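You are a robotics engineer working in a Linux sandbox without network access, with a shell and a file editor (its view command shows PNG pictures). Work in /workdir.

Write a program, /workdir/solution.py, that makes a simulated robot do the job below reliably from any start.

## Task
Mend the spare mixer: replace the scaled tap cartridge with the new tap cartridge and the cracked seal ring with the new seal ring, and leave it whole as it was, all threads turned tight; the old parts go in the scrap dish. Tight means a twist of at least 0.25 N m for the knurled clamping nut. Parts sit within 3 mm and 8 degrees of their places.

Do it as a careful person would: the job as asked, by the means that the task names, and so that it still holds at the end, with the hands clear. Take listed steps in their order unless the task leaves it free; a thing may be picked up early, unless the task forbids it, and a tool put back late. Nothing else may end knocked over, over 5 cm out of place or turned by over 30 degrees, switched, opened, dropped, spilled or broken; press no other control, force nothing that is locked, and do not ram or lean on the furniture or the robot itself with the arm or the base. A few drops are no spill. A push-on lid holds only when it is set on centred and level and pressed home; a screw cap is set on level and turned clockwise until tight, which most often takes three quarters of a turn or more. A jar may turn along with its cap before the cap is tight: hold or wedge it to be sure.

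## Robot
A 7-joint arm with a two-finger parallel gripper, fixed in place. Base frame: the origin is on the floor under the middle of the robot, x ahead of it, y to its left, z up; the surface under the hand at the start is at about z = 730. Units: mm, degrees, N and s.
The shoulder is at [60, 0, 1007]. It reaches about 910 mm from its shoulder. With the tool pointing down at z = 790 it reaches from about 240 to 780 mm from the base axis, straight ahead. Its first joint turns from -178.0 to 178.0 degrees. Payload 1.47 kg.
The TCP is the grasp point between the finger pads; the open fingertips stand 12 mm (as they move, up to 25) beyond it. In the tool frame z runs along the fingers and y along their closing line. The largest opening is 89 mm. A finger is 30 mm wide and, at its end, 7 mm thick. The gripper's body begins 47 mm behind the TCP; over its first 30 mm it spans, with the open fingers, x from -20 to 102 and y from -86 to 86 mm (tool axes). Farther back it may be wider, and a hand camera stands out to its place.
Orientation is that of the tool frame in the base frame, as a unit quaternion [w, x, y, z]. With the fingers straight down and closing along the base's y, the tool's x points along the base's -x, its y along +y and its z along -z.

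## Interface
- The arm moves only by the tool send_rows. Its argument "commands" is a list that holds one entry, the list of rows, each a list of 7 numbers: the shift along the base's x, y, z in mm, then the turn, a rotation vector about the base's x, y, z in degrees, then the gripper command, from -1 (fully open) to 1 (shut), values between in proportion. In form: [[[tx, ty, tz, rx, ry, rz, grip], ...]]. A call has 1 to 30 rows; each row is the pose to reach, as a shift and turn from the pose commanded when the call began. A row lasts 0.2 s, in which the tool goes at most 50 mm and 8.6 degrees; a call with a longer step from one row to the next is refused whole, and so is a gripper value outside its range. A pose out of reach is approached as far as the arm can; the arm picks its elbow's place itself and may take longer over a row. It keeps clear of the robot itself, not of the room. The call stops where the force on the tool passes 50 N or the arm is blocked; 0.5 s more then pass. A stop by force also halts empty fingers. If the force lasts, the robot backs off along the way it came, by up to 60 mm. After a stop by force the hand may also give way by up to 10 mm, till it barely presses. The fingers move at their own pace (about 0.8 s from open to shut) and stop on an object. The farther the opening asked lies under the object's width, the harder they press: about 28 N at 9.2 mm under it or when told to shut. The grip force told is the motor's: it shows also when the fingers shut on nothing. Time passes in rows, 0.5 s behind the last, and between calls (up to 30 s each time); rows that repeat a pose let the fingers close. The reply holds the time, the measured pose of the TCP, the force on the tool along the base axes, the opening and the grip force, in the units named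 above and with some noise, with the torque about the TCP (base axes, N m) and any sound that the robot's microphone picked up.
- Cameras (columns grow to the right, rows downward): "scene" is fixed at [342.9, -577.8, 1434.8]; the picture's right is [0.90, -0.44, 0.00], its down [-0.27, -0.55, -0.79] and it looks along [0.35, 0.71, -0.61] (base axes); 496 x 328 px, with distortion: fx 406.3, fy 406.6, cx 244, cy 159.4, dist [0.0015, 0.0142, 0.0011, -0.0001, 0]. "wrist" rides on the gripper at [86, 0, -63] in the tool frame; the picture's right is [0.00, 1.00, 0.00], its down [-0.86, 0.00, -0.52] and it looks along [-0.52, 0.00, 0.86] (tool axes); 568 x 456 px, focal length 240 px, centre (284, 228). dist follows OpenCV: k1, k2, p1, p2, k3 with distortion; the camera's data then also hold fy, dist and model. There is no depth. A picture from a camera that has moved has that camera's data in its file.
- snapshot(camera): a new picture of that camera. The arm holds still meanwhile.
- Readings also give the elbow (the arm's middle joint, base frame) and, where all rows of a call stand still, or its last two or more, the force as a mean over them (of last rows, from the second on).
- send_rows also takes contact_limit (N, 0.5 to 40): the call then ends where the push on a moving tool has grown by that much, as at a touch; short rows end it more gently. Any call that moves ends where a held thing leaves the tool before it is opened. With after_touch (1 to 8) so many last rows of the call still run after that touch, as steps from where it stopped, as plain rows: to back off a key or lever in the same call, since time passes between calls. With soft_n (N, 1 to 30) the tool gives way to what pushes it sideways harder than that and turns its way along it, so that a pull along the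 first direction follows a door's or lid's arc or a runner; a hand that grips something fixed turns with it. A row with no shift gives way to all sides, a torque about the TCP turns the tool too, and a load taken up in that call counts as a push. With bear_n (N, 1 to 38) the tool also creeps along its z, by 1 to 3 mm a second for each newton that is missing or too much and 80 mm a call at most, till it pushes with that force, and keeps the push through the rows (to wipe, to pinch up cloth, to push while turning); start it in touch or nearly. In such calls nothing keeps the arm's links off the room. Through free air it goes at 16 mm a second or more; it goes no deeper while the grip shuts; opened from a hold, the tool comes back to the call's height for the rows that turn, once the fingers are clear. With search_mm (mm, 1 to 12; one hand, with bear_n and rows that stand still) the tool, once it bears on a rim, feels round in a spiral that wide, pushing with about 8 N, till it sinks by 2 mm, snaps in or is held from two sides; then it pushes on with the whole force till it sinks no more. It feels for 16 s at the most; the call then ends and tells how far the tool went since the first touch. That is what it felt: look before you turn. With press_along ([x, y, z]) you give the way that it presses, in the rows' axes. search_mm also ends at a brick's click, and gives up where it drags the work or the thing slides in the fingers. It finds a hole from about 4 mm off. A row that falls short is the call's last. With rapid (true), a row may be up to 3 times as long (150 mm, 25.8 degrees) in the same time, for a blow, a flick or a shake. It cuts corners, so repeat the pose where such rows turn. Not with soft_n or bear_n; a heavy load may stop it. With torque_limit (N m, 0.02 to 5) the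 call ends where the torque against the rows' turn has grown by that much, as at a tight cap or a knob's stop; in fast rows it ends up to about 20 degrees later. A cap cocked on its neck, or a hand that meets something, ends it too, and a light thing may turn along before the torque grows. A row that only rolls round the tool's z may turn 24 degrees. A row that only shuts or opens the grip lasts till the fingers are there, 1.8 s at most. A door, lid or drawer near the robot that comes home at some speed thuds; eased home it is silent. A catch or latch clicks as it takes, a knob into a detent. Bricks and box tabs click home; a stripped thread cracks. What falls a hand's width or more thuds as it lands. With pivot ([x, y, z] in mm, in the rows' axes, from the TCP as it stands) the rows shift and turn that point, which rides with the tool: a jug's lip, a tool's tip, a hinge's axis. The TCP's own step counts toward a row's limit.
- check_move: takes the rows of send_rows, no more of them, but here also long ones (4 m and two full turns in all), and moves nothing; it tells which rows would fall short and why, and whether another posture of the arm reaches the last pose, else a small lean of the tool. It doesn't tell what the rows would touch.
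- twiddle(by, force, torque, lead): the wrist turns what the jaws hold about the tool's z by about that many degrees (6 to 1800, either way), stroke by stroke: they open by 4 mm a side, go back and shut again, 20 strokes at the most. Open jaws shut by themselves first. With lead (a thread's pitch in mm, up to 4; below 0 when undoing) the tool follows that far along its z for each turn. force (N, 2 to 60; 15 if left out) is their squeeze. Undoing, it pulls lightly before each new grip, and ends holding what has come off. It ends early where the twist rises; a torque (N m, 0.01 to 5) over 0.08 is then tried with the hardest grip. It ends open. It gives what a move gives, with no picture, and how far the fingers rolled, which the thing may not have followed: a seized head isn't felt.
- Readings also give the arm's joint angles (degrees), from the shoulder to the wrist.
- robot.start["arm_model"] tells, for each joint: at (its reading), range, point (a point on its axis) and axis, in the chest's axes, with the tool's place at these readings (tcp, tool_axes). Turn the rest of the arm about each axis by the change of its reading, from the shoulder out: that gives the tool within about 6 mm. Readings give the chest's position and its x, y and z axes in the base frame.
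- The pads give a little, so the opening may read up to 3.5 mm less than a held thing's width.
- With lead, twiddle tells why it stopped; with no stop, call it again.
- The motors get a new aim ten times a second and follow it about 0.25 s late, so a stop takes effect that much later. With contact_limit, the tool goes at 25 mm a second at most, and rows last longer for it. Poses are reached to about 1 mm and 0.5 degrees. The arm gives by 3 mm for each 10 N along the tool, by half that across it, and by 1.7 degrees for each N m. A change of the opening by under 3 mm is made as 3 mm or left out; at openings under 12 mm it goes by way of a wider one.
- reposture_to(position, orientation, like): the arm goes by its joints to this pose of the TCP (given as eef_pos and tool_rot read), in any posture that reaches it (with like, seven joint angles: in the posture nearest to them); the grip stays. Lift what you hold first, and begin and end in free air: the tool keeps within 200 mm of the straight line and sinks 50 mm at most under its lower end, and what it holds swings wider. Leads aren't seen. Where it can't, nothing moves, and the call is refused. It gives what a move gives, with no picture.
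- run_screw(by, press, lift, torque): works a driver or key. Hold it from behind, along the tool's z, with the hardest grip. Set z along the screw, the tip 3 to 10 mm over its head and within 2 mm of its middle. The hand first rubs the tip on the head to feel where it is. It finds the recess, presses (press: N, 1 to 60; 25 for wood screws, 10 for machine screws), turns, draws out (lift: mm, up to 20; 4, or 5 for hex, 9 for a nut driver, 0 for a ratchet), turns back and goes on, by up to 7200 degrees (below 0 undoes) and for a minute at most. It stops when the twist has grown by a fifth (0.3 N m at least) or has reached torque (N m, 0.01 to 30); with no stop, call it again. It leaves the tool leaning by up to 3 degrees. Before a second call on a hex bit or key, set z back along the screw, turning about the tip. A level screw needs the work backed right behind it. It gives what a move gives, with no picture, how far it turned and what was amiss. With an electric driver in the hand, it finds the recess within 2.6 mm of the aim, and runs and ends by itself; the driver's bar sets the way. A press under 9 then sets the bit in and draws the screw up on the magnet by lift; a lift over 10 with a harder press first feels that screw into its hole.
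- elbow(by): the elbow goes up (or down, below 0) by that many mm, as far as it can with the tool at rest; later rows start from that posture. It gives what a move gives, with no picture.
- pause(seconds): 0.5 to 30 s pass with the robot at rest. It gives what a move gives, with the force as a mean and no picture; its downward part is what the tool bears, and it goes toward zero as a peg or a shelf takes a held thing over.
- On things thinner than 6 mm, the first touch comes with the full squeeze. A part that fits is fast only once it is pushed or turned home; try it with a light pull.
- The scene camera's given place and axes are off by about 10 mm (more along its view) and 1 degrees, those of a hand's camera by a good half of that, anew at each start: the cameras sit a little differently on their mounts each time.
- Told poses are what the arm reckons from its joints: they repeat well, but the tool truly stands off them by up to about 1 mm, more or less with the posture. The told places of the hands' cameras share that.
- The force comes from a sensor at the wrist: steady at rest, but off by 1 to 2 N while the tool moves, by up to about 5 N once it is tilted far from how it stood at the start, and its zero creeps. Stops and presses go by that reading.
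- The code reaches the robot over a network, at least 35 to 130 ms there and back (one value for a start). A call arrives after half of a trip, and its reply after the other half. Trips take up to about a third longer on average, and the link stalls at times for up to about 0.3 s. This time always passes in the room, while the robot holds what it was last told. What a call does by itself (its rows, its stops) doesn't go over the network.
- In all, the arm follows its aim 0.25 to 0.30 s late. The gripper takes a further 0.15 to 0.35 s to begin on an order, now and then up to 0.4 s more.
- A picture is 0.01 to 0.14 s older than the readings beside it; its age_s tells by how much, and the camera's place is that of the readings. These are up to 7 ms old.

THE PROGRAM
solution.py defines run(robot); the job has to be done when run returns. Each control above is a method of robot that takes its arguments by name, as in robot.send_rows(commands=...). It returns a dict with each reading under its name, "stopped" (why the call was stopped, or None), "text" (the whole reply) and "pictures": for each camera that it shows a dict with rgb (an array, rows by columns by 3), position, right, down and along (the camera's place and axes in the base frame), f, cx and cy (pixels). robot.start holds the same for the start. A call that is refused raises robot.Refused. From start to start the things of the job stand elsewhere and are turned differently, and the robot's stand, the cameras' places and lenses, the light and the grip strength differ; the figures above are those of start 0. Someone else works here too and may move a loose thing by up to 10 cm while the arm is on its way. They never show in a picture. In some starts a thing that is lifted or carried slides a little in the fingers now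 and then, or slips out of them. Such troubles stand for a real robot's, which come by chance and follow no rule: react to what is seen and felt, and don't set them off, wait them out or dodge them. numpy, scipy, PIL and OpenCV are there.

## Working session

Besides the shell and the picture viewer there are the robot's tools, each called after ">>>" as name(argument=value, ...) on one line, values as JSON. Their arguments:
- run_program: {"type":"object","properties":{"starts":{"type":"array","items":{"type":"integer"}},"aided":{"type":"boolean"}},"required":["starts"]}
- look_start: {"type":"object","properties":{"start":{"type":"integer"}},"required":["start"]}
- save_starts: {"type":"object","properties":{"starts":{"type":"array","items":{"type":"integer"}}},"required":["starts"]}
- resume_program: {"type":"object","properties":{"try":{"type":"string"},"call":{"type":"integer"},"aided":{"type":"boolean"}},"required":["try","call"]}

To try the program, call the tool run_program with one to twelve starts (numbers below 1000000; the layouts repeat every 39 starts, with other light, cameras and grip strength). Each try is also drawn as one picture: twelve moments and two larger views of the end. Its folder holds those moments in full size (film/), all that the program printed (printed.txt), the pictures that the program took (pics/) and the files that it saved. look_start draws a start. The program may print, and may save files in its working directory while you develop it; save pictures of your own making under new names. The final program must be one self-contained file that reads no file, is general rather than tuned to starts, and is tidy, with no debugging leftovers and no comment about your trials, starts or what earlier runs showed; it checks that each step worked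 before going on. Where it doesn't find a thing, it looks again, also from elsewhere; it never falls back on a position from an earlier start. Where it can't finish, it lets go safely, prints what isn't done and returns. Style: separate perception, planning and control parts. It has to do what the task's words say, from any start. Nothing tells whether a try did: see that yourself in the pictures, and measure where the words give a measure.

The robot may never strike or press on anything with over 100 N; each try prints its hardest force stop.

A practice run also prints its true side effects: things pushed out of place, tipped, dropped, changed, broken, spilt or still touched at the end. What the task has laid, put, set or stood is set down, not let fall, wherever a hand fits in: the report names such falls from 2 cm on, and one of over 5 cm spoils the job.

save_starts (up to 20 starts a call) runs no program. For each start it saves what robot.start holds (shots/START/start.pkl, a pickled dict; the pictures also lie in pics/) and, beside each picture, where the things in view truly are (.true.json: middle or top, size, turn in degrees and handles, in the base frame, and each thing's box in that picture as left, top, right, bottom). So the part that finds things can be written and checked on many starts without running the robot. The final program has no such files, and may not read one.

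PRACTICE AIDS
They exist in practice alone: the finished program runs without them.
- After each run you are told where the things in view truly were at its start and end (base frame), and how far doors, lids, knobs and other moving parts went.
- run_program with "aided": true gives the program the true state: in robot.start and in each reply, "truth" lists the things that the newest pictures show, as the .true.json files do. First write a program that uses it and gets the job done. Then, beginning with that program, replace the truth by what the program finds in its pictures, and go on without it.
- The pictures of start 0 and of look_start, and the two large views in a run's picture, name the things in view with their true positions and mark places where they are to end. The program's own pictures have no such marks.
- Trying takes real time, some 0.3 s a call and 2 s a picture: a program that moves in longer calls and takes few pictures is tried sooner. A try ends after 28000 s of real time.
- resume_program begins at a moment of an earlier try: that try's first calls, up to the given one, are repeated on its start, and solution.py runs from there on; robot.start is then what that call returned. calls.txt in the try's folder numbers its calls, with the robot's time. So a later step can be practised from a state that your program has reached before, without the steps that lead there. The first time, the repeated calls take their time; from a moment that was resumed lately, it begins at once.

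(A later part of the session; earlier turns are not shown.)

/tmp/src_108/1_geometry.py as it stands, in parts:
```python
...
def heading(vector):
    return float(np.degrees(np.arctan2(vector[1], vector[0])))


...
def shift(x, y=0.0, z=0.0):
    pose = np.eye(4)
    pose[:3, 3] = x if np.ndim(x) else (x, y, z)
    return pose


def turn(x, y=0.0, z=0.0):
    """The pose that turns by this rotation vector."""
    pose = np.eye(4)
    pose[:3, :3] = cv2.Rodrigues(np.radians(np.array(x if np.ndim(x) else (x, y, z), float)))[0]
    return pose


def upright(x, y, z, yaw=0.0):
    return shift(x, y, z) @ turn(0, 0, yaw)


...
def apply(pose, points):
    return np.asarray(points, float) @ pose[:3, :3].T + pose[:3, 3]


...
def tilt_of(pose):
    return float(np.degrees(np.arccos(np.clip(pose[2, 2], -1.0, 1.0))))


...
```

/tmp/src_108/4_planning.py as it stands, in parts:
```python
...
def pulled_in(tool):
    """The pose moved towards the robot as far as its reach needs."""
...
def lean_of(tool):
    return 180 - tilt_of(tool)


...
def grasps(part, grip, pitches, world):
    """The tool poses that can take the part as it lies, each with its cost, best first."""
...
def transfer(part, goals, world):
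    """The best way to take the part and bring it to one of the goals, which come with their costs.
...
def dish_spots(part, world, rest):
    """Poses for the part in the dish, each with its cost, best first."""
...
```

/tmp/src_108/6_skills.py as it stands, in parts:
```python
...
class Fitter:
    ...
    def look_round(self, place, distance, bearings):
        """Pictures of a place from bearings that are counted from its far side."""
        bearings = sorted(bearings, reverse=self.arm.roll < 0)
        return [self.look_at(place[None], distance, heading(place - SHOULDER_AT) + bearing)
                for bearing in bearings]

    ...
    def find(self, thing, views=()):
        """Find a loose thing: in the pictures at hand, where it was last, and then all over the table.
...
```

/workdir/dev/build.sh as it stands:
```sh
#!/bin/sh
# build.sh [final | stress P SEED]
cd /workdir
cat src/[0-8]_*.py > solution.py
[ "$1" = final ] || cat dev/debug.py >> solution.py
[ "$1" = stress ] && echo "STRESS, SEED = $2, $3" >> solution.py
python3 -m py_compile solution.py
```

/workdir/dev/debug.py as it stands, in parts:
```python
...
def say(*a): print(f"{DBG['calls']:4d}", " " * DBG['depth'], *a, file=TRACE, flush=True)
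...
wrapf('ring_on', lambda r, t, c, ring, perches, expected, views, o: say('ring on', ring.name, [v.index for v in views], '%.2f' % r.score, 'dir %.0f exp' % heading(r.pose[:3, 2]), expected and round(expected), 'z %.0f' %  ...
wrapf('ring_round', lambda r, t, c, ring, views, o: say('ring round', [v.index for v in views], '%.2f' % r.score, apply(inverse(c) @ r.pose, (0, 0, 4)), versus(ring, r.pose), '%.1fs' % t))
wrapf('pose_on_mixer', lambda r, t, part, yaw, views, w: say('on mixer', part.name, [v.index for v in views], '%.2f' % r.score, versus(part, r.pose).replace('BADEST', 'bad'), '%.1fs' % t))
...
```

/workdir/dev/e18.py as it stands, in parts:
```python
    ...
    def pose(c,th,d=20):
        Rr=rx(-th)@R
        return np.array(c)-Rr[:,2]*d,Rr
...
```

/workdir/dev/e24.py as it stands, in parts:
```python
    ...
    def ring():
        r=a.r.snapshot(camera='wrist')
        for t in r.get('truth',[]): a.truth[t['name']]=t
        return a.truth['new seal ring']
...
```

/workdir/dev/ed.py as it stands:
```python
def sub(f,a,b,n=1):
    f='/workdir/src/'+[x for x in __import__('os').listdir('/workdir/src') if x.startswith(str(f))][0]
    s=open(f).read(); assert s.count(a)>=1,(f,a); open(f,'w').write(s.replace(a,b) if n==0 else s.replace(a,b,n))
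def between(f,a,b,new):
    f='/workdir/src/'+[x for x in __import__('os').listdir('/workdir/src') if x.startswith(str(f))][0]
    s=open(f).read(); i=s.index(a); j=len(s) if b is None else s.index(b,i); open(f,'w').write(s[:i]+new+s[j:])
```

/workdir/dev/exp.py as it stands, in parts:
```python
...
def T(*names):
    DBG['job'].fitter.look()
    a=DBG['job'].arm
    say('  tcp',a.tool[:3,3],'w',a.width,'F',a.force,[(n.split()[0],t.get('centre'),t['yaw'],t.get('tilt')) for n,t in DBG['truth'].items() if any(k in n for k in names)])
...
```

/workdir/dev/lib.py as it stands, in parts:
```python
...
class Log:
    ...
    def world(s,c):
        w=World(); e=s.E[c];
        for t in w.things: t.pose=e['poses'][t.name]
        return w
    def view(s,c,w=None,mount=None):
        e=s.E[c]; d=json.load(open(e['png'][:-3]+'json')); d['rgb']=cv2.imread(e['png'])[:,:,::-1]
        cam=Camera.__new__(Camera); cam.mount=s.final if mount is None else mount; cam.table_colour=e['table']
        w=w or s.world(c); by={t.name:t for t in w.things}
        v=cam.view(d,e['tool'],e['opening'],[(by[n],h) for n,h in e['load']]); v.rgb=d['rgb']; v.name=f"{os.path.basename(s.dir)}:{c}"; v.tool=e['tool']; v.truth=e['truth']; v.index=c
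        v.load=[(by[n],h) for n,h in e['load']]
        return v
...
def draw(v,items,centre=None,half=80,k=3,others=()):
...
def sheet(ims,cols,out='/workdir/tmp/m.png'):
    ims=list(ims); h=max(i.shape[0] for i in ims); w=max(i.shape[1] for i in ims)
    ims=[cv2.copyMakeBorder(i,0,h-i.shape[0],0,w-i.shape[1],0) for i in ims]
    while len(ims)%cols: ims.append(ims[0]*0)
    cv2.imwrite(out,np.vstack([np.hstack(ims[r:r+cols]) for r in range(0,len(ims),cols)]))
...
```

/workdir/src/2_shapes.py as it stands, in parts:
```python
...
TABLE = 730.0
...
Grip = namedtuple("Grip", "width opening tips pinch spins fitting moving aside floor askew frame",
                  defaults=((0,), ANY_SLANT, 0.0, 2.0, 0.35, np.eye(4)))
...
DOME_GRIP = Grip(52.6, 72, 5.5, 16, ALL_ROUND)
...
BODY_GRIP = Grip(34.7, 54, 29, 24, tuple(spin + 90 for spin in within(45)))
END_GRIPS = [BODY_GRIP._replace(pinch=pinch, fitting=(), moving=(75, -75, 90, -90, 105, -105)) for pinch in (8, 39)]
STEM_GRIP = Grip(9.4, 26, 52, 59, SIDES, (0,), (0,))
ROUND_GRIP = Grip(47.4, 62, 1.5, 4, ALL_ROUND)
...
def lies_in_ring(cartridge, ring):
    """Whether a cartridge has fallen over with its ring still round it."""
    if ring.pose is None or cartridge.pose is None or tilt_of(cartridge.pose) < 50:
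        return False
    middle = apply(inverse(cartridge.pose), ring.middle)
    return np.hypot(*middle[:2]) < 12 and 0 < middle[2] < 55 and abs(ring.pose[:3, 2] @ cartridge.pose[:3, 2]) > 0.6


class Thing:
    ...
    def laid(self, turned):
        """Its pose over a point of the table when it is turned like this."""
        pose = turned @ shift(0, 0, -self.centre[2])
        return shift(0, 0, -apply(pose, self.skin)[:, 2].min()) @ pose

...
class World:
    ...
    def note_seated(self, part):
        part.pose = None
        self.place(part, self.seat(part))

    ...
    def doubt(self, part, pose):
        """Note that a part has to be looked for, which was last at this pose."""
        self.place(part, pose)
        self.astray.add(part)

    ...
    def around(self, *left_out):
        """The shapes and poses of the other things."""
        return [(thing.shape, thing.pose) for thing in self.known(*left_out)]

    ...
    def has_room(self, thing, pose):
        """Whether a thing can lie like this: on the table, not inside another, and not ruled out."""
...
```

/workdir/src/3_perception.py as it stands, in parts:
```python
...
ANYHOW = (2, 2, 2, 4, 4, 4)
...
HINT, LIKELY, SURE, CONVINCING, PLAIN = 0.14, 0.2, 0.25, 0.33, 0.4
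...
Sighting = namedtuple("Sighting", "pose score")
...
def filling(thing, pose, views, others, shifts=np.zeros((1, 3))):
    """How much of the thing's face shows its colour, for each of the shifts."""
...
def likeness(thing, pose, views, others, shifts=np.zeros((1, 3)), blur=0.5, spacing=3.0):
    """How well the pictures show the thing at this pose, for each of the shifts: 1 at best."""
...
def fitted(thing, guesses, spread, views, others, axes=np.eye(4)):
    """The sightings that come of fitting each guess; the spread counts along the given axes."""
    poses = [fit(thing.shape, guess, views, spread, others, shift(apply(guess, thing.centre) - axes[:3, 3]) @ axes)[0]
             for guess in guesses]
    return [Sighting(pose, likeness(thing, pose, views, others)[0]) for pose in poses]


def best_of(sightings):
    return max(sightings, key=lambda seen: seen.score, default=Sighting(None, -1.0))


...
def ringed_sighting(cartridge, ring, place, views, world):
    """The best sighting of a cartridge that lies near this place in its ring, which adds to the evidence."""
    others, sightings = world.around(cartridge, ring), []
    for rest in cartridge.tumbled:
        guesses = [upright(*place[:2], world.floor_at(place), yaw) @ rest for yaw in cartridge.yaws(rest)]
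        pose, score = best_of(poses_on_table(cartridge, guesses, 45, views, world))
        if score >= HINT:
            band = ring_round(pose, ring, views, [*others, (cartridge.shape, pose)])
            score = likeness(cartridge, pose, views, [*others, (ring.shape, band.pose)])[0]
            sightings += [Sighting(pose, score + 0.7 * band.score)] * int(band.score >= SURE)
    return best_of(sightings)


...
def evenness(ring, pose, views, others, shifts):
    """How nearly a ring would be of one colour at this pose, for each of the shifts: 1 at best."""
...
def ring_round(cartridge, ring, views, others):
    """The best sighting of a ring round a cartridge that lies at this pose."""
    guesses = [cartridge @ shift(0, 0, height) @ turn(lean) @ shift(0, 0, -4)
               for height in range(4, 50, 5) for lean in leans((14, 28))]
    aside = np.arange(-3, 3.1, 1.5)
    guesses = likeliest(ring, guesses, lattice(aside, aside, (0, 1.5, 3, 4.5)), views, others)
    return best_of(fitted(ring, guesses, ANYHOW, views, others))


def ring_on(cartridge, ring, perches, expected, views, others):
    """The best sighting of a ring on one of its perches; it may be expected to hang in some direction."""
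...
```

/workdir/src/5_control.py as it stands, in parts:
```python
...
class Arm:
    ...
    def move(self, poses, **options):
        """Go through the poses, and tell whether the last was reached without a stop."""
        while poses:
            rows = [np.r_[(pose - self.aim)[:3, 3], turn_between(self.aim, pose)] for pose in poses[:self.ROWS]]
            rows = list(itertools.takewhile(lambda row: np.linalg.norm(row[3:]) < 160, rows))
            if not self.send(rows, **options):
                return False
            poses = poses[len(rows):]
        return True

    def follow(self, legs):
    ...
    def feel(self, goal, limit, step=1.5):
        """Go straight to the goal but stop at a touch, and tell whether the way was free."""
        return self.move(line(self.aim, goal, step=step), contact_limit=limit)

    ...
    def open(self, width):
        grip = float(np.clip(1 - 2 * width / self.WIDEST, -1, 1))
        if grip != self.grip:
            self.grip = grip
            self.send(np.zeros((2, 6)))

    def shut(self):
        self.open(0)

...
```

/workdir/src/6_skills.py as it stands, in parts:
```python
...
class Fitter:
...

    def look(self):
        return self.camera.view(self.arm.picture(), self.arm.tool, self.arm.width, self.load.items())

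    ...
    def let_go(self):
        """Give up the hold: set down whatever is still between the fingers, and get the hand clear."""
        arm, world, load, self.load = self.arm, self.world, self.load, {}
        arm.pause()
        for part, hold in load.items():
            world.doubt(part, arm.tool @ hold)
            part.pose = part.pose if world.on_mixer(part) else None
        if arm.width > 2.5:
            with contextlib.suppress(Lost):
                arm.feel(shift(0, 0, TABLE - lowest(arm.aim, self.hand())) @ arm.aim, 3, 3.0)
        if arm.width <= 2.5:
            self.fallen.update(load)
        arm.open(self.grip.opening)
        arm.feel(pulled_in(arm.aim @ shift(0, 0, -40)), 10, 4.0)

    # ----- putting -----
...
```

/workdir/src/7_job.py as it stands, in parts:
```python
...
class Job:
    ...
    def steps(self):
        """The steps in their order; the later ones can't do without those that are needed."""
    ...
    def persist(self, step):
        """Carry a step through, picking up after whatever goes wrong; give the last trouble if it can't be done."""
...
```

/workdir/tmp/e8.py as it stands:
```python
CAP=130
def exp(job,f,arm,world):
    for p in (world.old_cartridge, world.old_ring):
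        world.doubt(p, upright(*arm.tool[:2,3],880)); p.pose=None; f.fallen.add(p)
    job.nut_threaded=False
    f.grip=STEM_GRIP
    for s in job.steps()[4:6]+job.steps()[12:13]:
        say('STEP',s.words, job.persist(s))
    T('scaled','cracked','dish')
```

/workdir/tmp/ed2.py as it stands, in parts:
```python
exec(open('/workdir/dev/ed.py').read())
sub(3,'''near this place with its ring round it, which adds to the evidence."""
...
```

```bash
cd /workdir; cut -c1-200 runs/111_start234/trace.txt
```

```text
   1  take_out_old_parts
   3    locate scaled cartridge [3] 0.31/0.23/0.28/0.23 [719.2 -48.2 764. ] yaw -93 tilt 0 | err [-43.8 -14.2  17. ] truth yaw 77 tilt 108 BADEST 4.5s
   9     ring round [5, 7, 9] 0.21 [ 1.2  4.7 28. ] [752.4 -34.9 751.5] yaw 92 tilt 120 | err [-1.6  0.1  0.5] truth yaw 80 tilt 131 1.5s
   9     ring round [5, 7, 9] 0.19 [-0.7 -1.9 30.8] [754.4 -33.6 752.2] yaw -82 tilt 110 | err [0.4 1.4 1.2] truth yaw 80 tilt 131 1.5s
   9     ring round [5, 7, 9] 0.32 [-0.1 -0.2 23.1] [753.  -34.6 751.2] yaw -92 tilt 132 | err [-1.   0.4  0.2] truth yaw 80 tilt 131 1.5s
   9     confirmed True 0.22/0.20/0.19/0.20/0.05/0.20/0.20/0.21 [763.7 -34.8 748.6] yaw -89 tilt 108 | err [ 0.7 -0.8  1.6] truth yaw 77 tilt 108
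  15   ring round [11, 13, 15] 0.33 [ 0.2 -0.1 23.9] [753.7 -34.9 750.8] yaw -91 tilt 130 | err [-0.3  0.1 -0.2] truth yaw 80 tilt 131 1.6s
  15   take_off scaled cartridge
  15  STEP take the scaled cartridge and the cracked ring out None
  15  scrap_old_parts
  15   lay_pair cracked ring scaled cartridge
  15    take scaled cartridge
  15     transfer None 0.1s
  15    shift_aside scaled cartridge
  15     take scaled cartridge
  15      transfer None 0.1s
  15     take scaled cartridge
  15      transfer None 0.1s
  15     take scaled cartridge
  15      transfer None 0.1s
  15     take scaled cartridge
  15      transfer None 0.1s
  15     take cracked ring
  15      transfer None 0.0s
  15     take cracked ring
  15      transfer None 0.0s
  15     shove scaled cartridge
  15      shoving (array([749.1, -25.2, 793.7]), array([ 0., 60.,  0.]), 0) 63.8s
  19       locate scaled cartridge [19] 0.24/0.20/0.17/0.19/0.23 [763.3 -34.4 748.6] yaw -90 tilt 108 | err [ 0.3 -0.4  1.6] truth yaw 77 tilt 108 3.9s
  25       locate scaled cartridge [25] 0.10/0.31/0.23/0.24 [707.1 103.3 747.1] yaw 178 tilt 90 | err [-53.9 141.3   0.1] truth yaw 81 tilt 98 BADEST 4.3s
  31        ring round [27, 29, 31] 0.33 [-5.  -1.5 42.1] [708.6  88.7 749.3] yaw 91 tilt 91 | err [-28.4 127.7  -4.7] truth yaw 95 tilt 90 BADEST 1.7s
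  31        ring round [27, 29, 31] 0.21 [ 4.9 -4.9 34.8] [702.6  90.1 755.7] yaw -96 tilt 105 | err [-34.4 129.1   1.7] truth yaw 95 tilt 90 BADEST 1.9s
  31        ring round [27, 29, 31] 0.09 [ 2.7  3.2 16. ] [698.4 113.8 750.1] yaw 159 tilt 97 | err [-38.6 152.8  -3.9] truth yaw 95 tilt 90 BADEST 1.8s
  31        propped scaled cartridge 0.15 [696.9 113.2 756. ] yaw -15 tilt 111 | err [-64.1 151.2   9. ] truth yaw 81 tilt 98 bad 6.0s
  31        confirmed True 0.17/0.18/0.17/0.25/0.15/0.18/0.14/0.15 [700.3  93.2 747.1] yaw 91 tilt 90 | err [-60.7 131.2   0.1] truth yaw 81 tilt 98 BADEST
  31  scrap_old_parts
  37   ring round [33, 35, 37] 0.36 [-5.7 -3.5 42.8] [709.2  87.  747.9] yaw 91 tilt 88 | err [-27.8 126.   -6.1] truth yaw 95 tilt 90 BADEST 1.7s
  37   lay_pair cracked ring scaled cartridge
  37    take scaled cartridge
  37     transfer None 0.2s
  37    shift_aside scaled cartridge
  37     take scaled cartridge
  37      transfer None 0.2s
  37     take scaled cartridge
  37      transfer None 0.2s
  37     take scaled cartridge
  37      transfer None 0.2s
  37     take scaled cartridge
  37      transfer None 0.2s
  37     shove scaled cartridge
  37      shoving None 108.6s
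  37     TROUBLE Trouble the hand can't get at the scaled cartridge at [705.9  87.9 869. ] w 0.0
  37  scrap_old_parts
  40    locate scaled cartridge [40] 0.18/0.24/0.39/0.25/0.17 [762.5 -39.3 747.1] yaw 92 tilt 90 | err [ 1.5 -1.3  0.1] truth yaw 81 tilt 98 4.2s
  46     ring round [42, 44, 46] 0.42 [-2.   5.6  8.8] [737.  -39.2 754. ] yaw 95 tilt 90 | err [-0.  -0.2 -0. ] truth yaw 95 tilt 90 1.7s
  46     ring round [42, 44, 46] 0.41 [-1.7 -2.3 43.8] [737.  -39.2 754. ] yaw 95 tilt 90 | err [ 0.  -0.2  0. ] truth yaw 95 tilt 90 1.7s
  46     ring round [42, 44, 46] 0.40 [ 1.4  0.8 10.6] [736.9 -39.2 754. ] yaw -85 tilt 90 | err [-0.1 -0.2  0. ] truth yaw 95 tilt 90 1.7s
  46     confirmed True 0.14/0.25/0.20/0.19/0.26/0.25/0.21/0.20 [762.2 -38.9 747.1] yaw 94 tilt 90 | err [ 1.2 -0.9  0.1] truth yaw 81 tilt 98
  46   scrap cracked ring
  46    take cracked ring
  46     transfer None 0.0s
  46    take cracked ring
  46     transfer None 0.0s
  46   shift_aside cracked ring
  46    take cracked ring
  46     transfer None 0.0s
  46    take cracked ring
  46     transfer None 0.0s
  46    shove cracked ring
  46     shoving (array([730.8,  96.4, 792.9]), array([60.,  0.,  0.]), 25) 19.6s
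  48      locate cracked ring [48] 0.19/0.25/0.24 none 1.2s
  50      locate cracked ring [50] 0.25/0.14/0.23 [712.6  78.4 747.9] yaw 113 tilt 88 | err [-24.4 117.4  -6.1] truth yaw 95 tilt 90 BADEST 1.8s
  56       propped cracked ring 0.22 [714.8  73.  750.6] yaw -179 tilt 96 | err [-22.2 112.   -3.4] truth yaw 95 tilt 90 bad 1.8s
  56       confirmed False 0.21/0.18/0.25 none
  58      locate cracked ring [58] 0.25/0.22/0.21 [711.1  87.  747.9] yaw 96 tilt 88 | err [-25.9 126.   -6.1] truth yaw 95 tilt 90 BADEST 1.5s
  64       propped cracked ring 0.26 [715.   82.4 755.4] yaw -124 tilt 86 | err [-22.  121.4   1.4] truth yaw 95 tilt 90 bad 1.9s
  64       confirmed False 0.24/0.23/0.25 none
  69      locate cracked ring [66, 69] 0.43 [708.9  77.2 747.9] yaw 90 tilt 88 | err [-28.1 116.2  -6.1] truth yaw 95 tilt 90 BADEST 0.4s
  75       propped cracked ring 0.18 [712.4  71.4 752.8] yaw 82 tilt 81 | err [-24.6 110.4  -1.2] truth yaw 95 tilt 90 bad 1.7s
  75       confirmed False 0.22/0.26/0.23 none
  80      locate cracked ring [77, 80] 0.10/0.13/0.21 none 2.5s
  84      locate cracked ring [82, 84] 0.09/0.18/0.33 [716.7  29.2 753.6] yaw 176 tilt 90 | err [-20.3  68.2  -0.4] truth yaw 95 tilt 90 BADEST 2.5s
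  85          * elbow {'by': 200} [ 661.2 -197.2  895.9] F [ 0.   0.  -0.2] w 0.0 j -1 -24 63 out of reach, approached as far as the arm can: row 1
  91       propped cracked ring 0.12 [693.2  31.2 741.6] yaw 0 tilt 18 | err [-43.8  70.2 -12.4] truth yaw 95 tilt 90 bad 2.0s
  91       confirmed False 0.17/0.33/0.22 none
  96      locate cracked ring [93, 96] 0.27/0.22/0.38 [710.5  85.1 747.9] yaw 81 tilt 88 | err [-26.5 124.1  -6.1] truth yaw 95 tilt 90 BADEST 2.4s
 102       propped cracked ring 0.17 [716.3  79.9 754.8] yaw -131 tilt 85 | err [-20.7 118.9   0.8] truth yaw 95 tilt 90 bad 1.8s
 102       confirmed False 0.25/0.19/0.21 none
 107      locate cracked ring [104, 107] 0.00/0.16/0.31 [ 210.6 -186.3  753.6] yaw 67 tilt 90 | err [-526.4 -147.3   -0.4] truth yaw 95 tilt 90 BADEST 1.8s
 107       confirmed False  none
 111      locate cracked ring [109, 111] 0.00/0.18/0.36 [496.3 159.6 753.6] yaw 92 tilt 90 | err [-240.7  198.6   -0.4] truth yaw 95 tilt 90 BADEST 2.5s
 112          * elbow {'by': 200} [454.7 312.2 894.9] F [-0.2 -0.1 -0.2] w 0.0 j 0 40 -58 out of reach, approached as far as the arm can: row 1
 118       propped cracked ring 0.16 [482.8 161.4 758.3] yaw -3 tilt 94 | err [-254.2  200.4    4.3] truth yaw 95 tilt 90 bad 2.3s
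 118       locate handle [114, 116, 118] 0.16/0.15/0.18/0.62 [501.  157.4 743. ] yaw -180 tilt 0 | err [ 0.  -0.6  0. ] truth yaw 180 tilt 0 0.6s
 118       confirmed False  none
 122      locate cracked ring [120, 122] 0.00/0.09/0.38 [ 773.1 -202.   753.6] yaw -3 tilt 90 | err [  36.1 -163.    -0.4] truth yaw 95 tilt 90 BADEST 1.5s
 128       propped cracked ring 0.09 [ 769.2 -176.8  752.4] yaw -180 tilt 68 | err [  32.2 -137.8   -1.6] truth yaw 95 tilt 90 bad 2.7s
 128       locate scrap dish [124, 126, 128] 0.20/0.23/0.02/0.47 [ 705.7 -170.2  743.7] yaw -92 tilt 0 | err [-0.3 -0.2  0. ] truth yaw -92 tilt 0 0.4s
 128       confirmed False  none
 131  cpu 364 s, mem 277 MB
```

```bash
cd /workdir; cat > tmp/ed3.py <<'EOF'
exec(open('/workdir/dev/ed.py').read())
sub(2,"END_GRIPS = [BODY_GRIP._replace(pinch=pinch, fitting=(), moving=(75, -75, 90, -90, 105, -105)) for pinch in (8, 39)]\n",
"""END_GRIPS = [Grip(width, width + 19, 0, 12, BODY_GRIP.spins, (), (75, -75, 90, -90, 105, -105), frame=shift(0, 0, z))
             for width, z in ((34.7, -9), (34.7, -15), (24, 43))]
""")
EOF
python3 tmp/ed3.py; cat > tmp/p3.py <<'EOF'
exec(open('/workdir/dev/lib.py').read())
L=Log('111_start234')
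for k in (19,48):
    w=L.world(k); c=w.old_cartridge; r=w.old_ring
    if k==48:
        r.pose=shift(737,-39,754)@turn(0,90,0)@shift(0,0,-4)
    print(k,c.middle,r.middle,lies_in_ring(c,r))
    for g in c.grips: print('  ',g.width,g.frame[2,3],len(grasps(c,g,g.moving,w)))
    rest=c.laid(shift(-c.pose[:3,3])@c.pose); t=time.time()
    G=dish_spots(c,w,rest); p=transfer(c,G,w); print(len(G),p and (p[0].width,p[0].frame[2,3],p[1][:3,3],lean_of(p[1])),time.time()-t)
_rr=ring_round
def ring_round(p,ring,V,o):
    s=_rr(p,ring,V,o); print('   tilt %.0f'%tilt_of(p),apply(p,c.centre).round(),'%.0f'%heading(p[:3,2]),'c %.2f/%.2f'%(likeness(c,p,V,o[:-1])[0],likeness(c,p,V,o[:-1]+[(ring.shape,s.pose)])[0]),'ring %.2f'%s.score,apply(s.pose,r.centre).round(),'room',w.has_room(ring,s.pose),'low %.1f'%(apply(s.pose,ring.skin)[:,2].min()-TABLE),'even %.2f'%evenness(ring,s.pose,V,o,np.zeros((1,3)))[0],'fill %.2f'%filling(ring,s.pose,V,o)[0]); return s
ims=[]
for calls,place in (((5,7,9),(719,-48,750)),((27,29,31),(707,103,750)),((42,44,46),(762,-39,750))):
    w=L.world(calls[-1]); c=w.old_cartridge; r=w.old_ring
    V=[L.view(k,w) for k in calls]; t=time.time()
    s=ringed_sighting(c,r,np.array(place,float),V,w)
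    print(calls,'%.2f'%s.score,s.pose is not None and (apply(s.pose,c.centre).round(),round(tilt_of(s.pose))),'%.1fs'%(time.time()-t))
    if s.pose is not None and calls[0]>9: ims+=[draw(v,[(c.shape,s.pose),(r.shape,_rr(s.pose,r,V,w.around(c,r)+[(c.shape,s.pose)]).pose)],apply(s.pose,c.centre),70,2,w.around(c,r)) for v in V]
sheet(ims,6)
EOF
python3 tmp/p3.py
```

```text
19 [763.65 -34.76 748.61] [753.7  -34.9  750.83] True
   34.7 0.0 0
   9.4 0.0 0
   34.7 -9.0 0
   34.7 -15.0 2
   24 43.0 0
244 (34.7, -15.0, array([728.95, -34.94, 774.45]), 3.0000000000780744) 0.3142995834350586
48 [762.16 -38.94 747.09] [737. -39. 754.] True
   34.7 0.0 0
   9.4 0.0 0
   34.7 -9.0 0
   34.7 -15.0 0
   24 43.0 2
244 (24, 43.0, array([782.53, -32.87, 763.91]), 21.090581178847714) 0.7216446399688721
   tilt 90 [757. -40. 747.] -14 c 0.15/0.14 ring 0.21 [752. -35. 751.] room True low -0.9 even 0.52 fill 0.89
   tilt 84 [758. -35. 752.] -4 c 0.15/0.15 ring 0.19 [754. -34. 752.] room True low -1.2 even 0.50 fill 1.00
   tilt 108 [764. -35. 749.] 1 c 0.15/0.18 ring 0.32 [753. -35. 751.] room True low 1.1 even 0.55 fill 1.03
(5, 7, 9) 0.40 (array([764., -35., 749.]), 108) 10.0s
   tilt 90 [700.  71. 747.] -86 c 0.15/0.14 ring 0.13 [694. 102. 746.] room True low -6.8 even 0.45 fill 0.51
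   tilt 84 [708.  74. 752.] -87 c 0.12/0.12 ring 0.16 [704. 104. 752.] room True low -1.9 even 0.45 fill 0.53
   tilt 108 [702.  96. 749.] -86 c 0.11/0.11 ring 0.09 [698. 114. 750.] room True low -3.7 even 0.43 fill 0.54
(27, 29, 31) -1.00 False 10.0s
   tilt 90 [762. -39. 747.] 4 c 0.19/0.19 ring 0.42 [737. -39. 754.] room True low 0.5 even 0.45 fill 1.64
   tilt 84 [747. -38. 752.] 176 c 0.16/0.17 ring 0.41 [737. -39. 754.] room True low 0.6 even 0.43 fill 1.65
   tilt 108 [760. -39. 749.] -1 c 0.14/0.15 ring 0.40 [737. -39. 754.] room True low 0.6 even 0.43 fill 1.64
(42, 44, 46) 0.48 (array([762., -39., 747.]), 90) 10.5s
```

View /workdir/tmp/m.png

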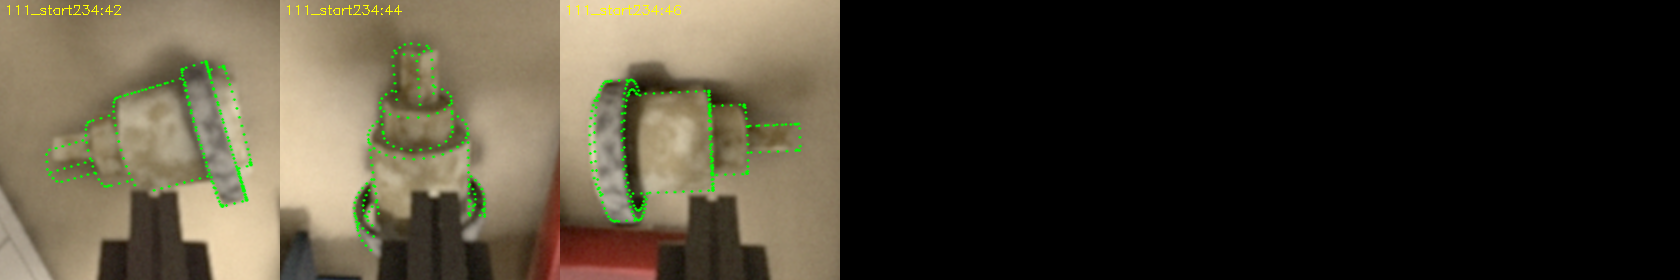

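```bash
cd /workdir; cat > tmp/ed4.py <<'EOF'
exec(open('/workdir/dev/ed.py').read())
sub(3,'''        if score >= HINT:
            band = ring_round(pose, ring, views, [*others, (cartridge.shape, pose)])
            score = likeness(cartridge, pose, views, [*others, (ring.shape, band.pose)])[0]
            sightings += [Sighting(pose, score + 0.7 * band.score)] * int(band.score >= SURE)
''','''        band = ring_round(pose, ring, views, [*others, (cartridge.shape, pose)]) if score >= HINT else best_of([])
        if band.score >= SURE:
            score = likeness(cartridge, pose, views, [*others, (ring.shape, band.pose)])[0]
            sightings += [Sighting(pose, score + 0.7 * band.score)] * int(score >= HINT)
''')
sub(3,'''    return best_of(fitted(ring, guesses, ANYHOW, views, others))


def ring_on''','''    return best_of(seen for seen in fitted(ring, guesses, ANYHOW, views, others)
                   if apply(seen.pose, ring.skin)[:, 2].min() > TABLE - 3)


def ring_on''')
EOF
python3 tmp/ed4.py; sed -i "s/^wrapf('ring_round', lambda r, t, c, ring, views, o: say(/wrapf('ring_round', lambda r, t, c, ring, views, o: r.pose is not None and say(/" dev/debug.py; sed -i 's/CAP=130/CAP=75/' tmp/e8.py; python3 dev/exp.py 109_start234 99 tmp/e8.py
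```

```text
(no output)
```

>>> resume_program(try="108_start234", call=109, aided=true)

```text
start 234: the program ran to its end; ended at 457 s after 55 calls; force stops 0; side effects: none; picture: runs/112_start234/film.png
truly, at the start (base frame, mm): new tap cartridge middle [674.0, 258.0, 764.0], turned 98.0 degrees; new seal ring middle [471.0, 36.0, 734.0], turned 53.0 degrees; dome cover middle [665.0, 58.0, 854.0], turned -90.0 degrees; tap handle middle [665.0, 19.0, 889.0], turned -90.0 degrees; scrap dish top [706.0, -168.0, 734.0], turned -92.0 degrees
truly, at the end (base frame, mm): new seal ring middle [471.0, 36.0, 734.0], turned 53.0 degrees; dome cover middle [540.0, -67.0, 750.0], turned -150.0 degrees; tap handle middle [501.0, 158.0, 743.0], turned 180.0 degrees; scaled tap cartridge middle [702.0, -184.0, 750.0], turned 178.0 degrees; cracked seal ring middle [700.0, -170.0, 758.0], turned 168.0 degrees; scrap dish top [706.0, -170.0, 734.0], turned -92.0 degrees; scrap dish middle [706.0, -170.0, 744.0], turned -92.0 degrees; tap leaflet middle [921.0, 2.0, 863.0], turned -87.0 degrees
```

```bash
cd /workdir; cut -c1-200 runs/112_start234/trace.txt
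```

```text
   1  take_out_old_parts
   3    locate scaled cartridge [3] 0.30/0.40/0.43/0.22 [698.9 -52.7 751.7] yaw -87 tilt 84 | err [-64.1 -18.7   4.7] truth yaw 77 tilt 108 BADEST 4.3s
   9     ring round [5, 7, 9] 0.15 [ 0.6  4.9 10.4] [753.1 -24.4 752. ] yaw -29 tilt 77 | err [-0.9 10.6  1. ] truth yaw 80 tilt 131 BADEST 1.6s
   9     ring round [5, 7, 9] 0.20 [ 4.8 -0.8  4.1] [679.9  -1.8 757.6] yaw 180 tilt 105 | err [-74.1  33.2   6.6] truth yaw 80 tilt 131 BADEST 1.6s
   9     propped scaled cartridge 0.17 [683.4 -38.9 755.3] yaw -1 tilt 119 | err [-79.6  -4.9   8.3] truth yaw 77 tilt 108 bad 5.4s
   9     locate scrap dish [5, 7, 9] 0.22/0.20/0.20/0.19/0.05/0.20/0.14/0.17/0.56 [ 705.3 -170.3  743.8] yaw -93 tilt 0 | err [-0.7 -0.3  0. ] truth yaw -92 tilt 0 0.3s
   9     confirmed False  none
  11    locate scaled cartridge [11] 0.28/0.26/0.14/0.28 [748.2 -37.  764. ] yaw -114 tilt 0 | err [-14.8  -3.   17. ] truth yaw 77 tilt 108 BADEST 4.4s
  17     ring round [13, 15, 17] 0.20 [ 0.4 -1.1 28.6] [752.4 -34.9 751.2] yaw -93 tilt 116 | err [-1.6  0.1  0.2] truth yaw 80 tilt 131 1.6s
  17     ring round [13, 15, 17] 0.31 [ 0.3  0.1 24.1] [753.6 -35.1 750.6] yaw -91 tilt 130 | err [-0.4 -0.1 -0.4] truth yaw 80 tilt 131 1.7s
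  17     confirmed True 0.14/0.13/0.14/0.21/0.14/0.14/0.14/0.21 [763.4 -34.8 748.6] yaw -89 tilt 108 | err [ 0.4 -0.8  1.6] truth yaw 77 tilt 108
  23   ring round [19, 21, 23] 0.32 [-0.1  0.1 23.9] [753.5 -34.7 750.7] yaw -91 tilt 130 | err [-0.5  0.3 -0.3] truth yaw 80 tilt 131 1.7s
  23   take_off scaled cartridge
  23  STEP take the scaled cartridge and the cracked ring out None
  23  scrap_old_parts
  23   lay_pair cracked ring scaled cartridge
  23    take scaled cartridge
  23     transfer w 34.7 lean 3 roll -3 0.2s
  26      locate scaled cartridge [26] 0.28/0.14/0.21/-1.00/0.27 [763.9 -34.9 748.6] yaw -90 tilt 108 | err [ 0.9 -0.9  1.6] truth yaw 77 tilt 108 4.7s
  26     grasp scaled cartridge
  29      held w 34.4 [729.4 -34.1 774.3] lean 3 j7 -3/-3
  30    put
  32     hold kept 0.20 [ 706.  -166.3  828.1] yaw -1 tilt 108 | err [-0.   0.7  2.1] truth yaw 165 tilt 107
  32      locate scrap dish [32] 0.56 [ 704.7 -170.2  743.7] yaw -93 tilt 0 | err [-1.3 -0.2  0. ] truth yaw -92 tilt 0 0.2s
  35       * send_rows {'contact_limit': 3} [ 705.6 -201.5  783.7] F [ 0.2 -0.1 -0.2] w 34.4 j -23 10 -99 stopped in row 8: touch
  38      locate scaled cartridge [38] 0.14/0.17/0.44/0.30/0.32 [ 702.2 -183.5  751.1] yaw 178 tilt 90 | err [0.2 0.5 1.1] truth yaw 178 tilt 90 5.4s
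  44       confirmed True 0.11/0.43/0.25/0.18/0.53 [ 702.4 -184.5  751.1] yaw 178 tilt 90 | err [ 0.4 -0.5  1.1] truth yaw 178 tilt 90
  44  scrap_old_parts
  50   ring round [46, 48, 50] 0.46 [-0.6  6.7 48.5] [ 699.8 -169.9  758.2] yaw 168 tilt 90 | err [-0.2  0.1  0.2] truth yaw 168 tilt 90 1.7s
  50   lay_pair cracked ring scaled cartridge
  50  STEP put the old parts in the scrap dish None
  50  check_dish
  54    locate scrap dish [52, 54] 0.51 [ 705.  -170.   743.8] yaw -92 tilt 0 | err [-1.  0.  0.] truth yaw -92 tilt 0 0.3s
  54   locate scaled cartridge [52, 54] 0.55 [ 702.6 -184.6  751.1] yaw 177 tilt 90 | err [ 0.6 -0.6  1.1] truth yaw 178 tilt 90 0.4s
  54   locate cracked ring [52, 54] 0.41 [ 699.3 -169.7  758.2] yaw 167 tilt 90 | err [-0.7  0.3  0.2] truth yaw 168 tilt 90 0.4s
  54   scrap_old_parts
  54    lay_pair cracked ring scaled cartridge
  54  STEP see that the old parts are in the scrap dish None
  55    tcp [ 704.7 -184.3  840. ] w 53.6 F [ 0.1 -0.1 -0.2] [('scaled', [702.0, -184.0, 750.0], 178.0, 90), ('cracked', [700.0, -170.0, 758.0], 168.0, 90), ('scrap', [706.0, -170.0, 744.0], -92.0, 0)
  55  cpu 90 s, mem 212 MB
```

```bash
cd /workdir; cat > tmp/ed5.py <<'EOF'
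exec(open('/workdir/dev/ed.py').read())
sub(6,'''            return False
        arm.shut()
''','''            return False
        self.draw_back(20)
        arm.shut()
''')
sub(6,'''        arm.feel(pulled_in(arm.aim @ shift(0, 0, -40)), 10, 4.0)
''','''        self.draw_back(40)
''')
sub(6,'''    def look(self):
''','''    def draw_back(self, way):
        self.arm.feel(pulled_in(self.arm.aim @ shift(0, 0, -way)), 10, 4.0)

    def look(self):
''')
EOF
python3 tmp/ed5.py; cat > tmp/e9.py <<'EOF'
CAP=95
def exp(job,f,arm,world):
    for p in (world.new_cartridge, world.new_ring, world.nut, world.dome): world.note_seated(p)
    for p,at in ((world.old_cartridge,(615,-235,734)),(world.old_ring,(630,-195,734))):
        world.doubt(p, upright(*at)); p.pose=None
    world.handle.pose=None
    f.grip=DOME_GRIP; f.draw_back(30)
    V=f.look_round(world.dish.middle,200,(-60,60))
    for p in (world.dish, world.old_cartridge, world.old_ring): f.find(p,V)
    world.doubt(world.handle, upright(590,-90,740)); world.handle.pose=None
    for s in job.steps()[11:12]:
        say('STEP',s.words, job.persist(s))
    T('handle','dish')
EOF
python3 dev/exp.py 109_start235 21 tmp/e9.py
```

```text
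(no output)
```

>>> resume_program(try="108_start235", call=307, aided=true)

```text
start 235: the program ran to its end; ended at 1159 s after 96 calls; force stops 0; side effects: none; picture: runs/113_start235/film.png
truly, at the start (base frame, mm): new tap cartridge middle [714.0, 239.0, 764.0], turned -175.0 degrees; new seal ring middle [506.0, 96.0, 734.0], turned 70.0 degrees; dome cover middle [615.0, 8.0, 854.0], turned -90.0 degrees; tap handle middle [615.0, -31.0, 889.0], turned -90.0 degrees; scrap dish top [632.0, -182.0, 734.0], turned -67.0 degrees
truly, at the end (base frame, mm): tap handle middle [585.0, -109.0, 763.0], turned -58.0 degrees; scaled tap cartridge middle [626.0, -241.0, 768.0], turned -92.0 degrees; cracked seal ring middle [634.0, -200.0, 738.0], turned 179.0 degrees; scrap dish top [629.0, -191.0, 734.0], turned -62.0 degrees; scrap dish middle [629.0, -191.0, 744.0], turned -62.0 degrees; tap leaflet middle [862.0, -129.0, 863.0], turned -88.0 degrees
Setback while trying to press the handle on: the part slipped out of the fingers.
Not done: CAP
```

```bash
cd /workdir; cut -c1-200 runs/113_start235/trace.txt | grep -v "transfer None\|  take "; sed -n '1,33p' src/2_shapes.py
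```

```text
   6   locate scrap dish [4, 6] 0.48 [ 640.9 -180.4  743.8] yaw -65 tilt 0 | err [0.9 0.6 0. ] truth yaw -64 tilt 0 0.3s
   6   locate scaled cartridge [4, 6] 0.58/0.16/0.17/0.18 [ 636.4 -231.4  768. ] yaw -94 tilt 0 | err [ 0.4 -0.4 -0. ] truth yaw -95 tilt 0 9.4s
   6   locate cracked ring [4, 6] 0.52/0.21 [ 645.6 -190.3  738. ] yaw -87 tilt 0 | err [ 0.6  0.7 -0. ] truth yaw 177 tilt 0 3.2s
   6  press_on handle
   8    locate handle [8] 0.32/0.38/0.33/0.33 [ 700.6 -170.3  750. ] yaw -62 tilt 90 | err [111.6 -65.3 -14. ] truth yaw -50 tilt 90 BADEST 3.3s
  16     propped handle 0.35 [ 687.9 -144.5  758.4] yaw -64 tilt 110 | err [ 98.9 -39.5  -5.6] truth yaw -50 tilt 90 bad 5.3s
  16     confirmed True 0.19/0.23/0.29/0.23/0.28 [ 687.9 -144.5  758.4] yaw -64 tilt 110 | err [ 98.9 -39.5  -5.6] truth yaw -50 tilt 90 BADEST
  16   shift_aside handle
  16     transfer w 25.2 lean 20 roll 56 0.2s
  20      locate handle [20] 0.35/0.19/0.45/0.37/0.25 [ 691.1 -158.3  758.4] yaw -61 tilt 110 | err [102.1 -53.3  -5.6] truth yaw -50 tilt 90 BADEST 4.0s
  26       propped handle 0.35 [ 688.1 -142.7  750.5] yaw -61 tilt 100 | err [ 99.1 -37.7 -13.5] truth yaw -50 tilt 90 bad 5.5s
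  26       confirmed True 0.21/0.22/0.30/0.23/0.31 [ 688.1 -142.7  750.5] yaw -61 tilt 100 | err [ 99.1 -37.7 -13.5] truth yaw -50 tilt 90 BADEST
  26    shove handle
  26     shoving (array([675.3, -98.5, 794. ]), array([30., 52.,  0.]), 0) 76.3s
  29        * elbow {'by': 200} [ 689.1 -151.8  873.6] F [ 0.3 -0.4 -1.2] w 0.0 j -26 18 -97 out of reach, approached as far as the arm can: row 1
  31      locate handle [31] 0.42 [ 687.4 -144.6  750.5] yaw -62 tilt 100 | err [ 98.4 -39.6 -13.5] truth yaw -50 tilt 90 BADEST 0.3s
  37      locate handle [37] 0.31/0.28/0.27/0.28 [676.1 -25.  743. ] yaw -75 tilt 0 | err [ 87.1  80.  -21. ] truth yaw -50 tilt 90 BADEST 3.3s
  45       propped handle 0.14 [670.8  -7.  745.5] yaw 94 tilt 29 | err [ 81.8  98.  -18.5] truth yaw -50 tilt 90 bad 6.0s
  45       locate scrap dish [39, 41, 45] 0.22/0.27/0.24/0.29/0.17/0.39/0.25 [ 640.3 -181.2  743.8] yaw -64 tilt 0 | err [ 0.3 -0.2  0. ] truth yaw -64 tilt 0 1.3s
  45       confirmed False  none
  47      locate handle [47] 0.32/0.46/0.51/0.33 [ 717.9 -129.9  746. ] yaw 117 tilt 90 | err [128.9 -24.9 -18. ] truth yaw -50 tilt 90 BADEST 3.4s
  53       propped handle 0.31 [ 703.7 -157.   755.5] yaw 116 tilt 121 | err [114.7 -52.   -8.5] truth yaw -50 tilt 90 bad 6.8s
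  53       locate scrap dish [49, 51, 53] 0.15/0.31/0.26/0.20/0.23/0.50 [ 640.3 -181.   743.7] yaw -64 tilt 0 | err [0.3 0.  0. ] truth yaw -64 tilt 0 0.5s
  53       locate cracked ring [49, 51, 53] 0.59 [ 645.7 -190.5  738. ] yaw -86 tilt 0 | err [ 0.7  0.5 -0. ] truth yaw 177 tilt 0 0.1s
  53       confirmed False  none
  55      locate handle [55] 0.24/0.32/0.34/0.26 [671.4 -80.8 746. ] yaw -64 tilt 90 | err [ 82.4  24.2 -18. ] truth yaw -50 tilt 90 BADEST 3.5s
  61       propped handle 0.22 [658.  -88.9 745.3] yaw -51 tilt 180 | err [ 69.   16.1 -18.7] truth yaw -50 tilt 90 bad 6.4s
  61       locate scrap dish [57, 59, 61] 0.20/0.26/0.20/0.21/0.19/0.48 [ 640.3 -181.   743.8] yaw -64 tilt 0 | err [ 0.3 -0.   0. ] truth yaw -64 tilt 0 0.4s
  61       confirmed False  none
  65      locate handle [63, 65] 0.25/0.35/0.33/0.30 [ 689.9 -122.6  750. ] yaw 107 tilt 90 | err [100.9 -17.6 -14. ] truth yaw -50 tilt 90 BADEST 6.9s
  71       propped handle 0.33 [ 686.5 -140.2  749.7] yaw -63 tilt 104 | err [ 97.5 -35.2 -14.3] truth yaw -50 tilt 90 bad 6.2s
  71       confirmed True 0.22/0.26/0.28/0.24/0.26 [ 686.5 -140.2  749.7] yaw -63 tilt 104 | err [ 97.5 -35.2 -14.3] truth yaw -50 tilt 90 BADEST
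  71   shift_aside handle
  71     transfer w 25.2 lean 15 roll 55 0.2s
  74      locate handle [74] 0.41 [ 681.7 -153.1  749.7] yaw -62 tilt 104 | err [ 92.7 -48.1 -14.3] truth yaw -50 tilt 90 BADEST 0.2s
  74     transfer w 25.2 lean 15 roll 53 0.2s
  76      locate handle [76] 0.43 [ 683.6 -157.9  749.7] yaw -62 tilt 104 | err [ 94.6 -52.9 -14.3] truth yaw -50 tilt 90 BADEST 0.2s
  76     grasp handle
  79        * send_rows {} [ 673.  -122.7  782. ] F [ 0.9 -0.1  0. ] w 0.0 j 0 -19 46 stopped in row 2: the held thing left the tool
  79      TROUBLE Lost the part slipped out of the fingers at [ 673.  -122.7  782. ] w 0.0
  79  let_go
  82  press_on handle
  82   shift_aside handle
  82     transfer w 25.2 lean 15 roll 53 0.2s
  85      locate handle [85] 0.46 [ 682.5 -171.2  749.7] yaw -60 tilt 104 | err [ 97.5 -62.2 -13.3] truth yaw -58 tilt 90 BADEST 0.3s
  85    shove handle
  85     shoving (array([ 649.2, -188.5,  766.1]), array([11.9, 44.4,  0. ]), 0) 48.3s
  89      locate handle [89] 0.35/0.29/0.51/0.48/0.32 [ 672.7 -157.7  750. ] yaw 116 tilt 90 | err [ 87.7 -48.7 -13. ] truth yaw -58 tilt 90 BADEST 3.8s
  89   shift_aside handle
  89     transfer w 25.2 lean 6 roll 43 0.2s
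  92      locate handle [92] 0.48 [ 678.9 -169.7  750. ] yaw 110 tilt 90 | err [ 93.9 -60.7 -13. ] truth yaw -58 tilt 90 BADEST 0.2s
  92     transfer w 25.2 lean 6 roll 48 0.2s
  94      locate handle [94] 0.38/0.16/0.37/0.20/0.30 [ 668.4 -164.   750. ] yaw 113 tilt 90 | err [ 83.4 -55.  -13. ] truth yaw -58 tilt 90 BADEST 3.8s
  94     transfer w 25.2 lean 9 roll 58 0.2s
  96      locate handle [96] 0.40/0.24/0.39/0.38/0.31 [ 681.6 -162.5  750. ] yaw 121 tilt 90 | err [ 96.6 -53.5 -13. ] truth yaw -58 tilt 90 BADEST 3.4s
  96  cpu 294 s, mem 239 MB


# =====================================================================================
# The things: a part's frame lies in the middle of its underside, x towards the spout
# =====================================================================================

TABLE = 730.0
WORK_RADIUS = 540.0
DISH_FLOOR = 4.0
NECK_TOP = 118.0
SHOULDER = 38.0
THREAD_PITCH = 1.5
CARD_LEAN = 26.8
SHOULDER_AT = np.array([60.0, 0.0, 1007.0])


def rod(radius, length, pose, **edges):
    return Lathe([(0, 0), (radius, 0), (radius, length), (0, length)], pose=pose, **edges)


def mixer_shape():
    solids = [Block((-47.5, -40, 35), (47.5, 40, 38.6), ("top",)),
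              rod(26.2, 7, shift(0, 0, 39), rims=(2,)),
              rod(22, 56, shift(0, 0, 46)),
              Lathe([(0, 102), (20, 102), (20, NECK_TOP), (18, NECK_TOP), (18, 103), (0, 103)], (3,)),
              rod(10.5, 146, shift(12, 0, 70.5) @ turn(0, 77, 0), flanks=(1,)),
              rod(13, 44, shift(167, 0, 69))]
    for side in (-1, 1):
        solids += [Block((44 * side, -40, 0), (47.5 * side, 40, 38.6), ("sides", "foot")),
                   Block((47.5 * side, -12.2, 0), (70 * side, 12.2, 1.8), ("top",))]
    return solids
```

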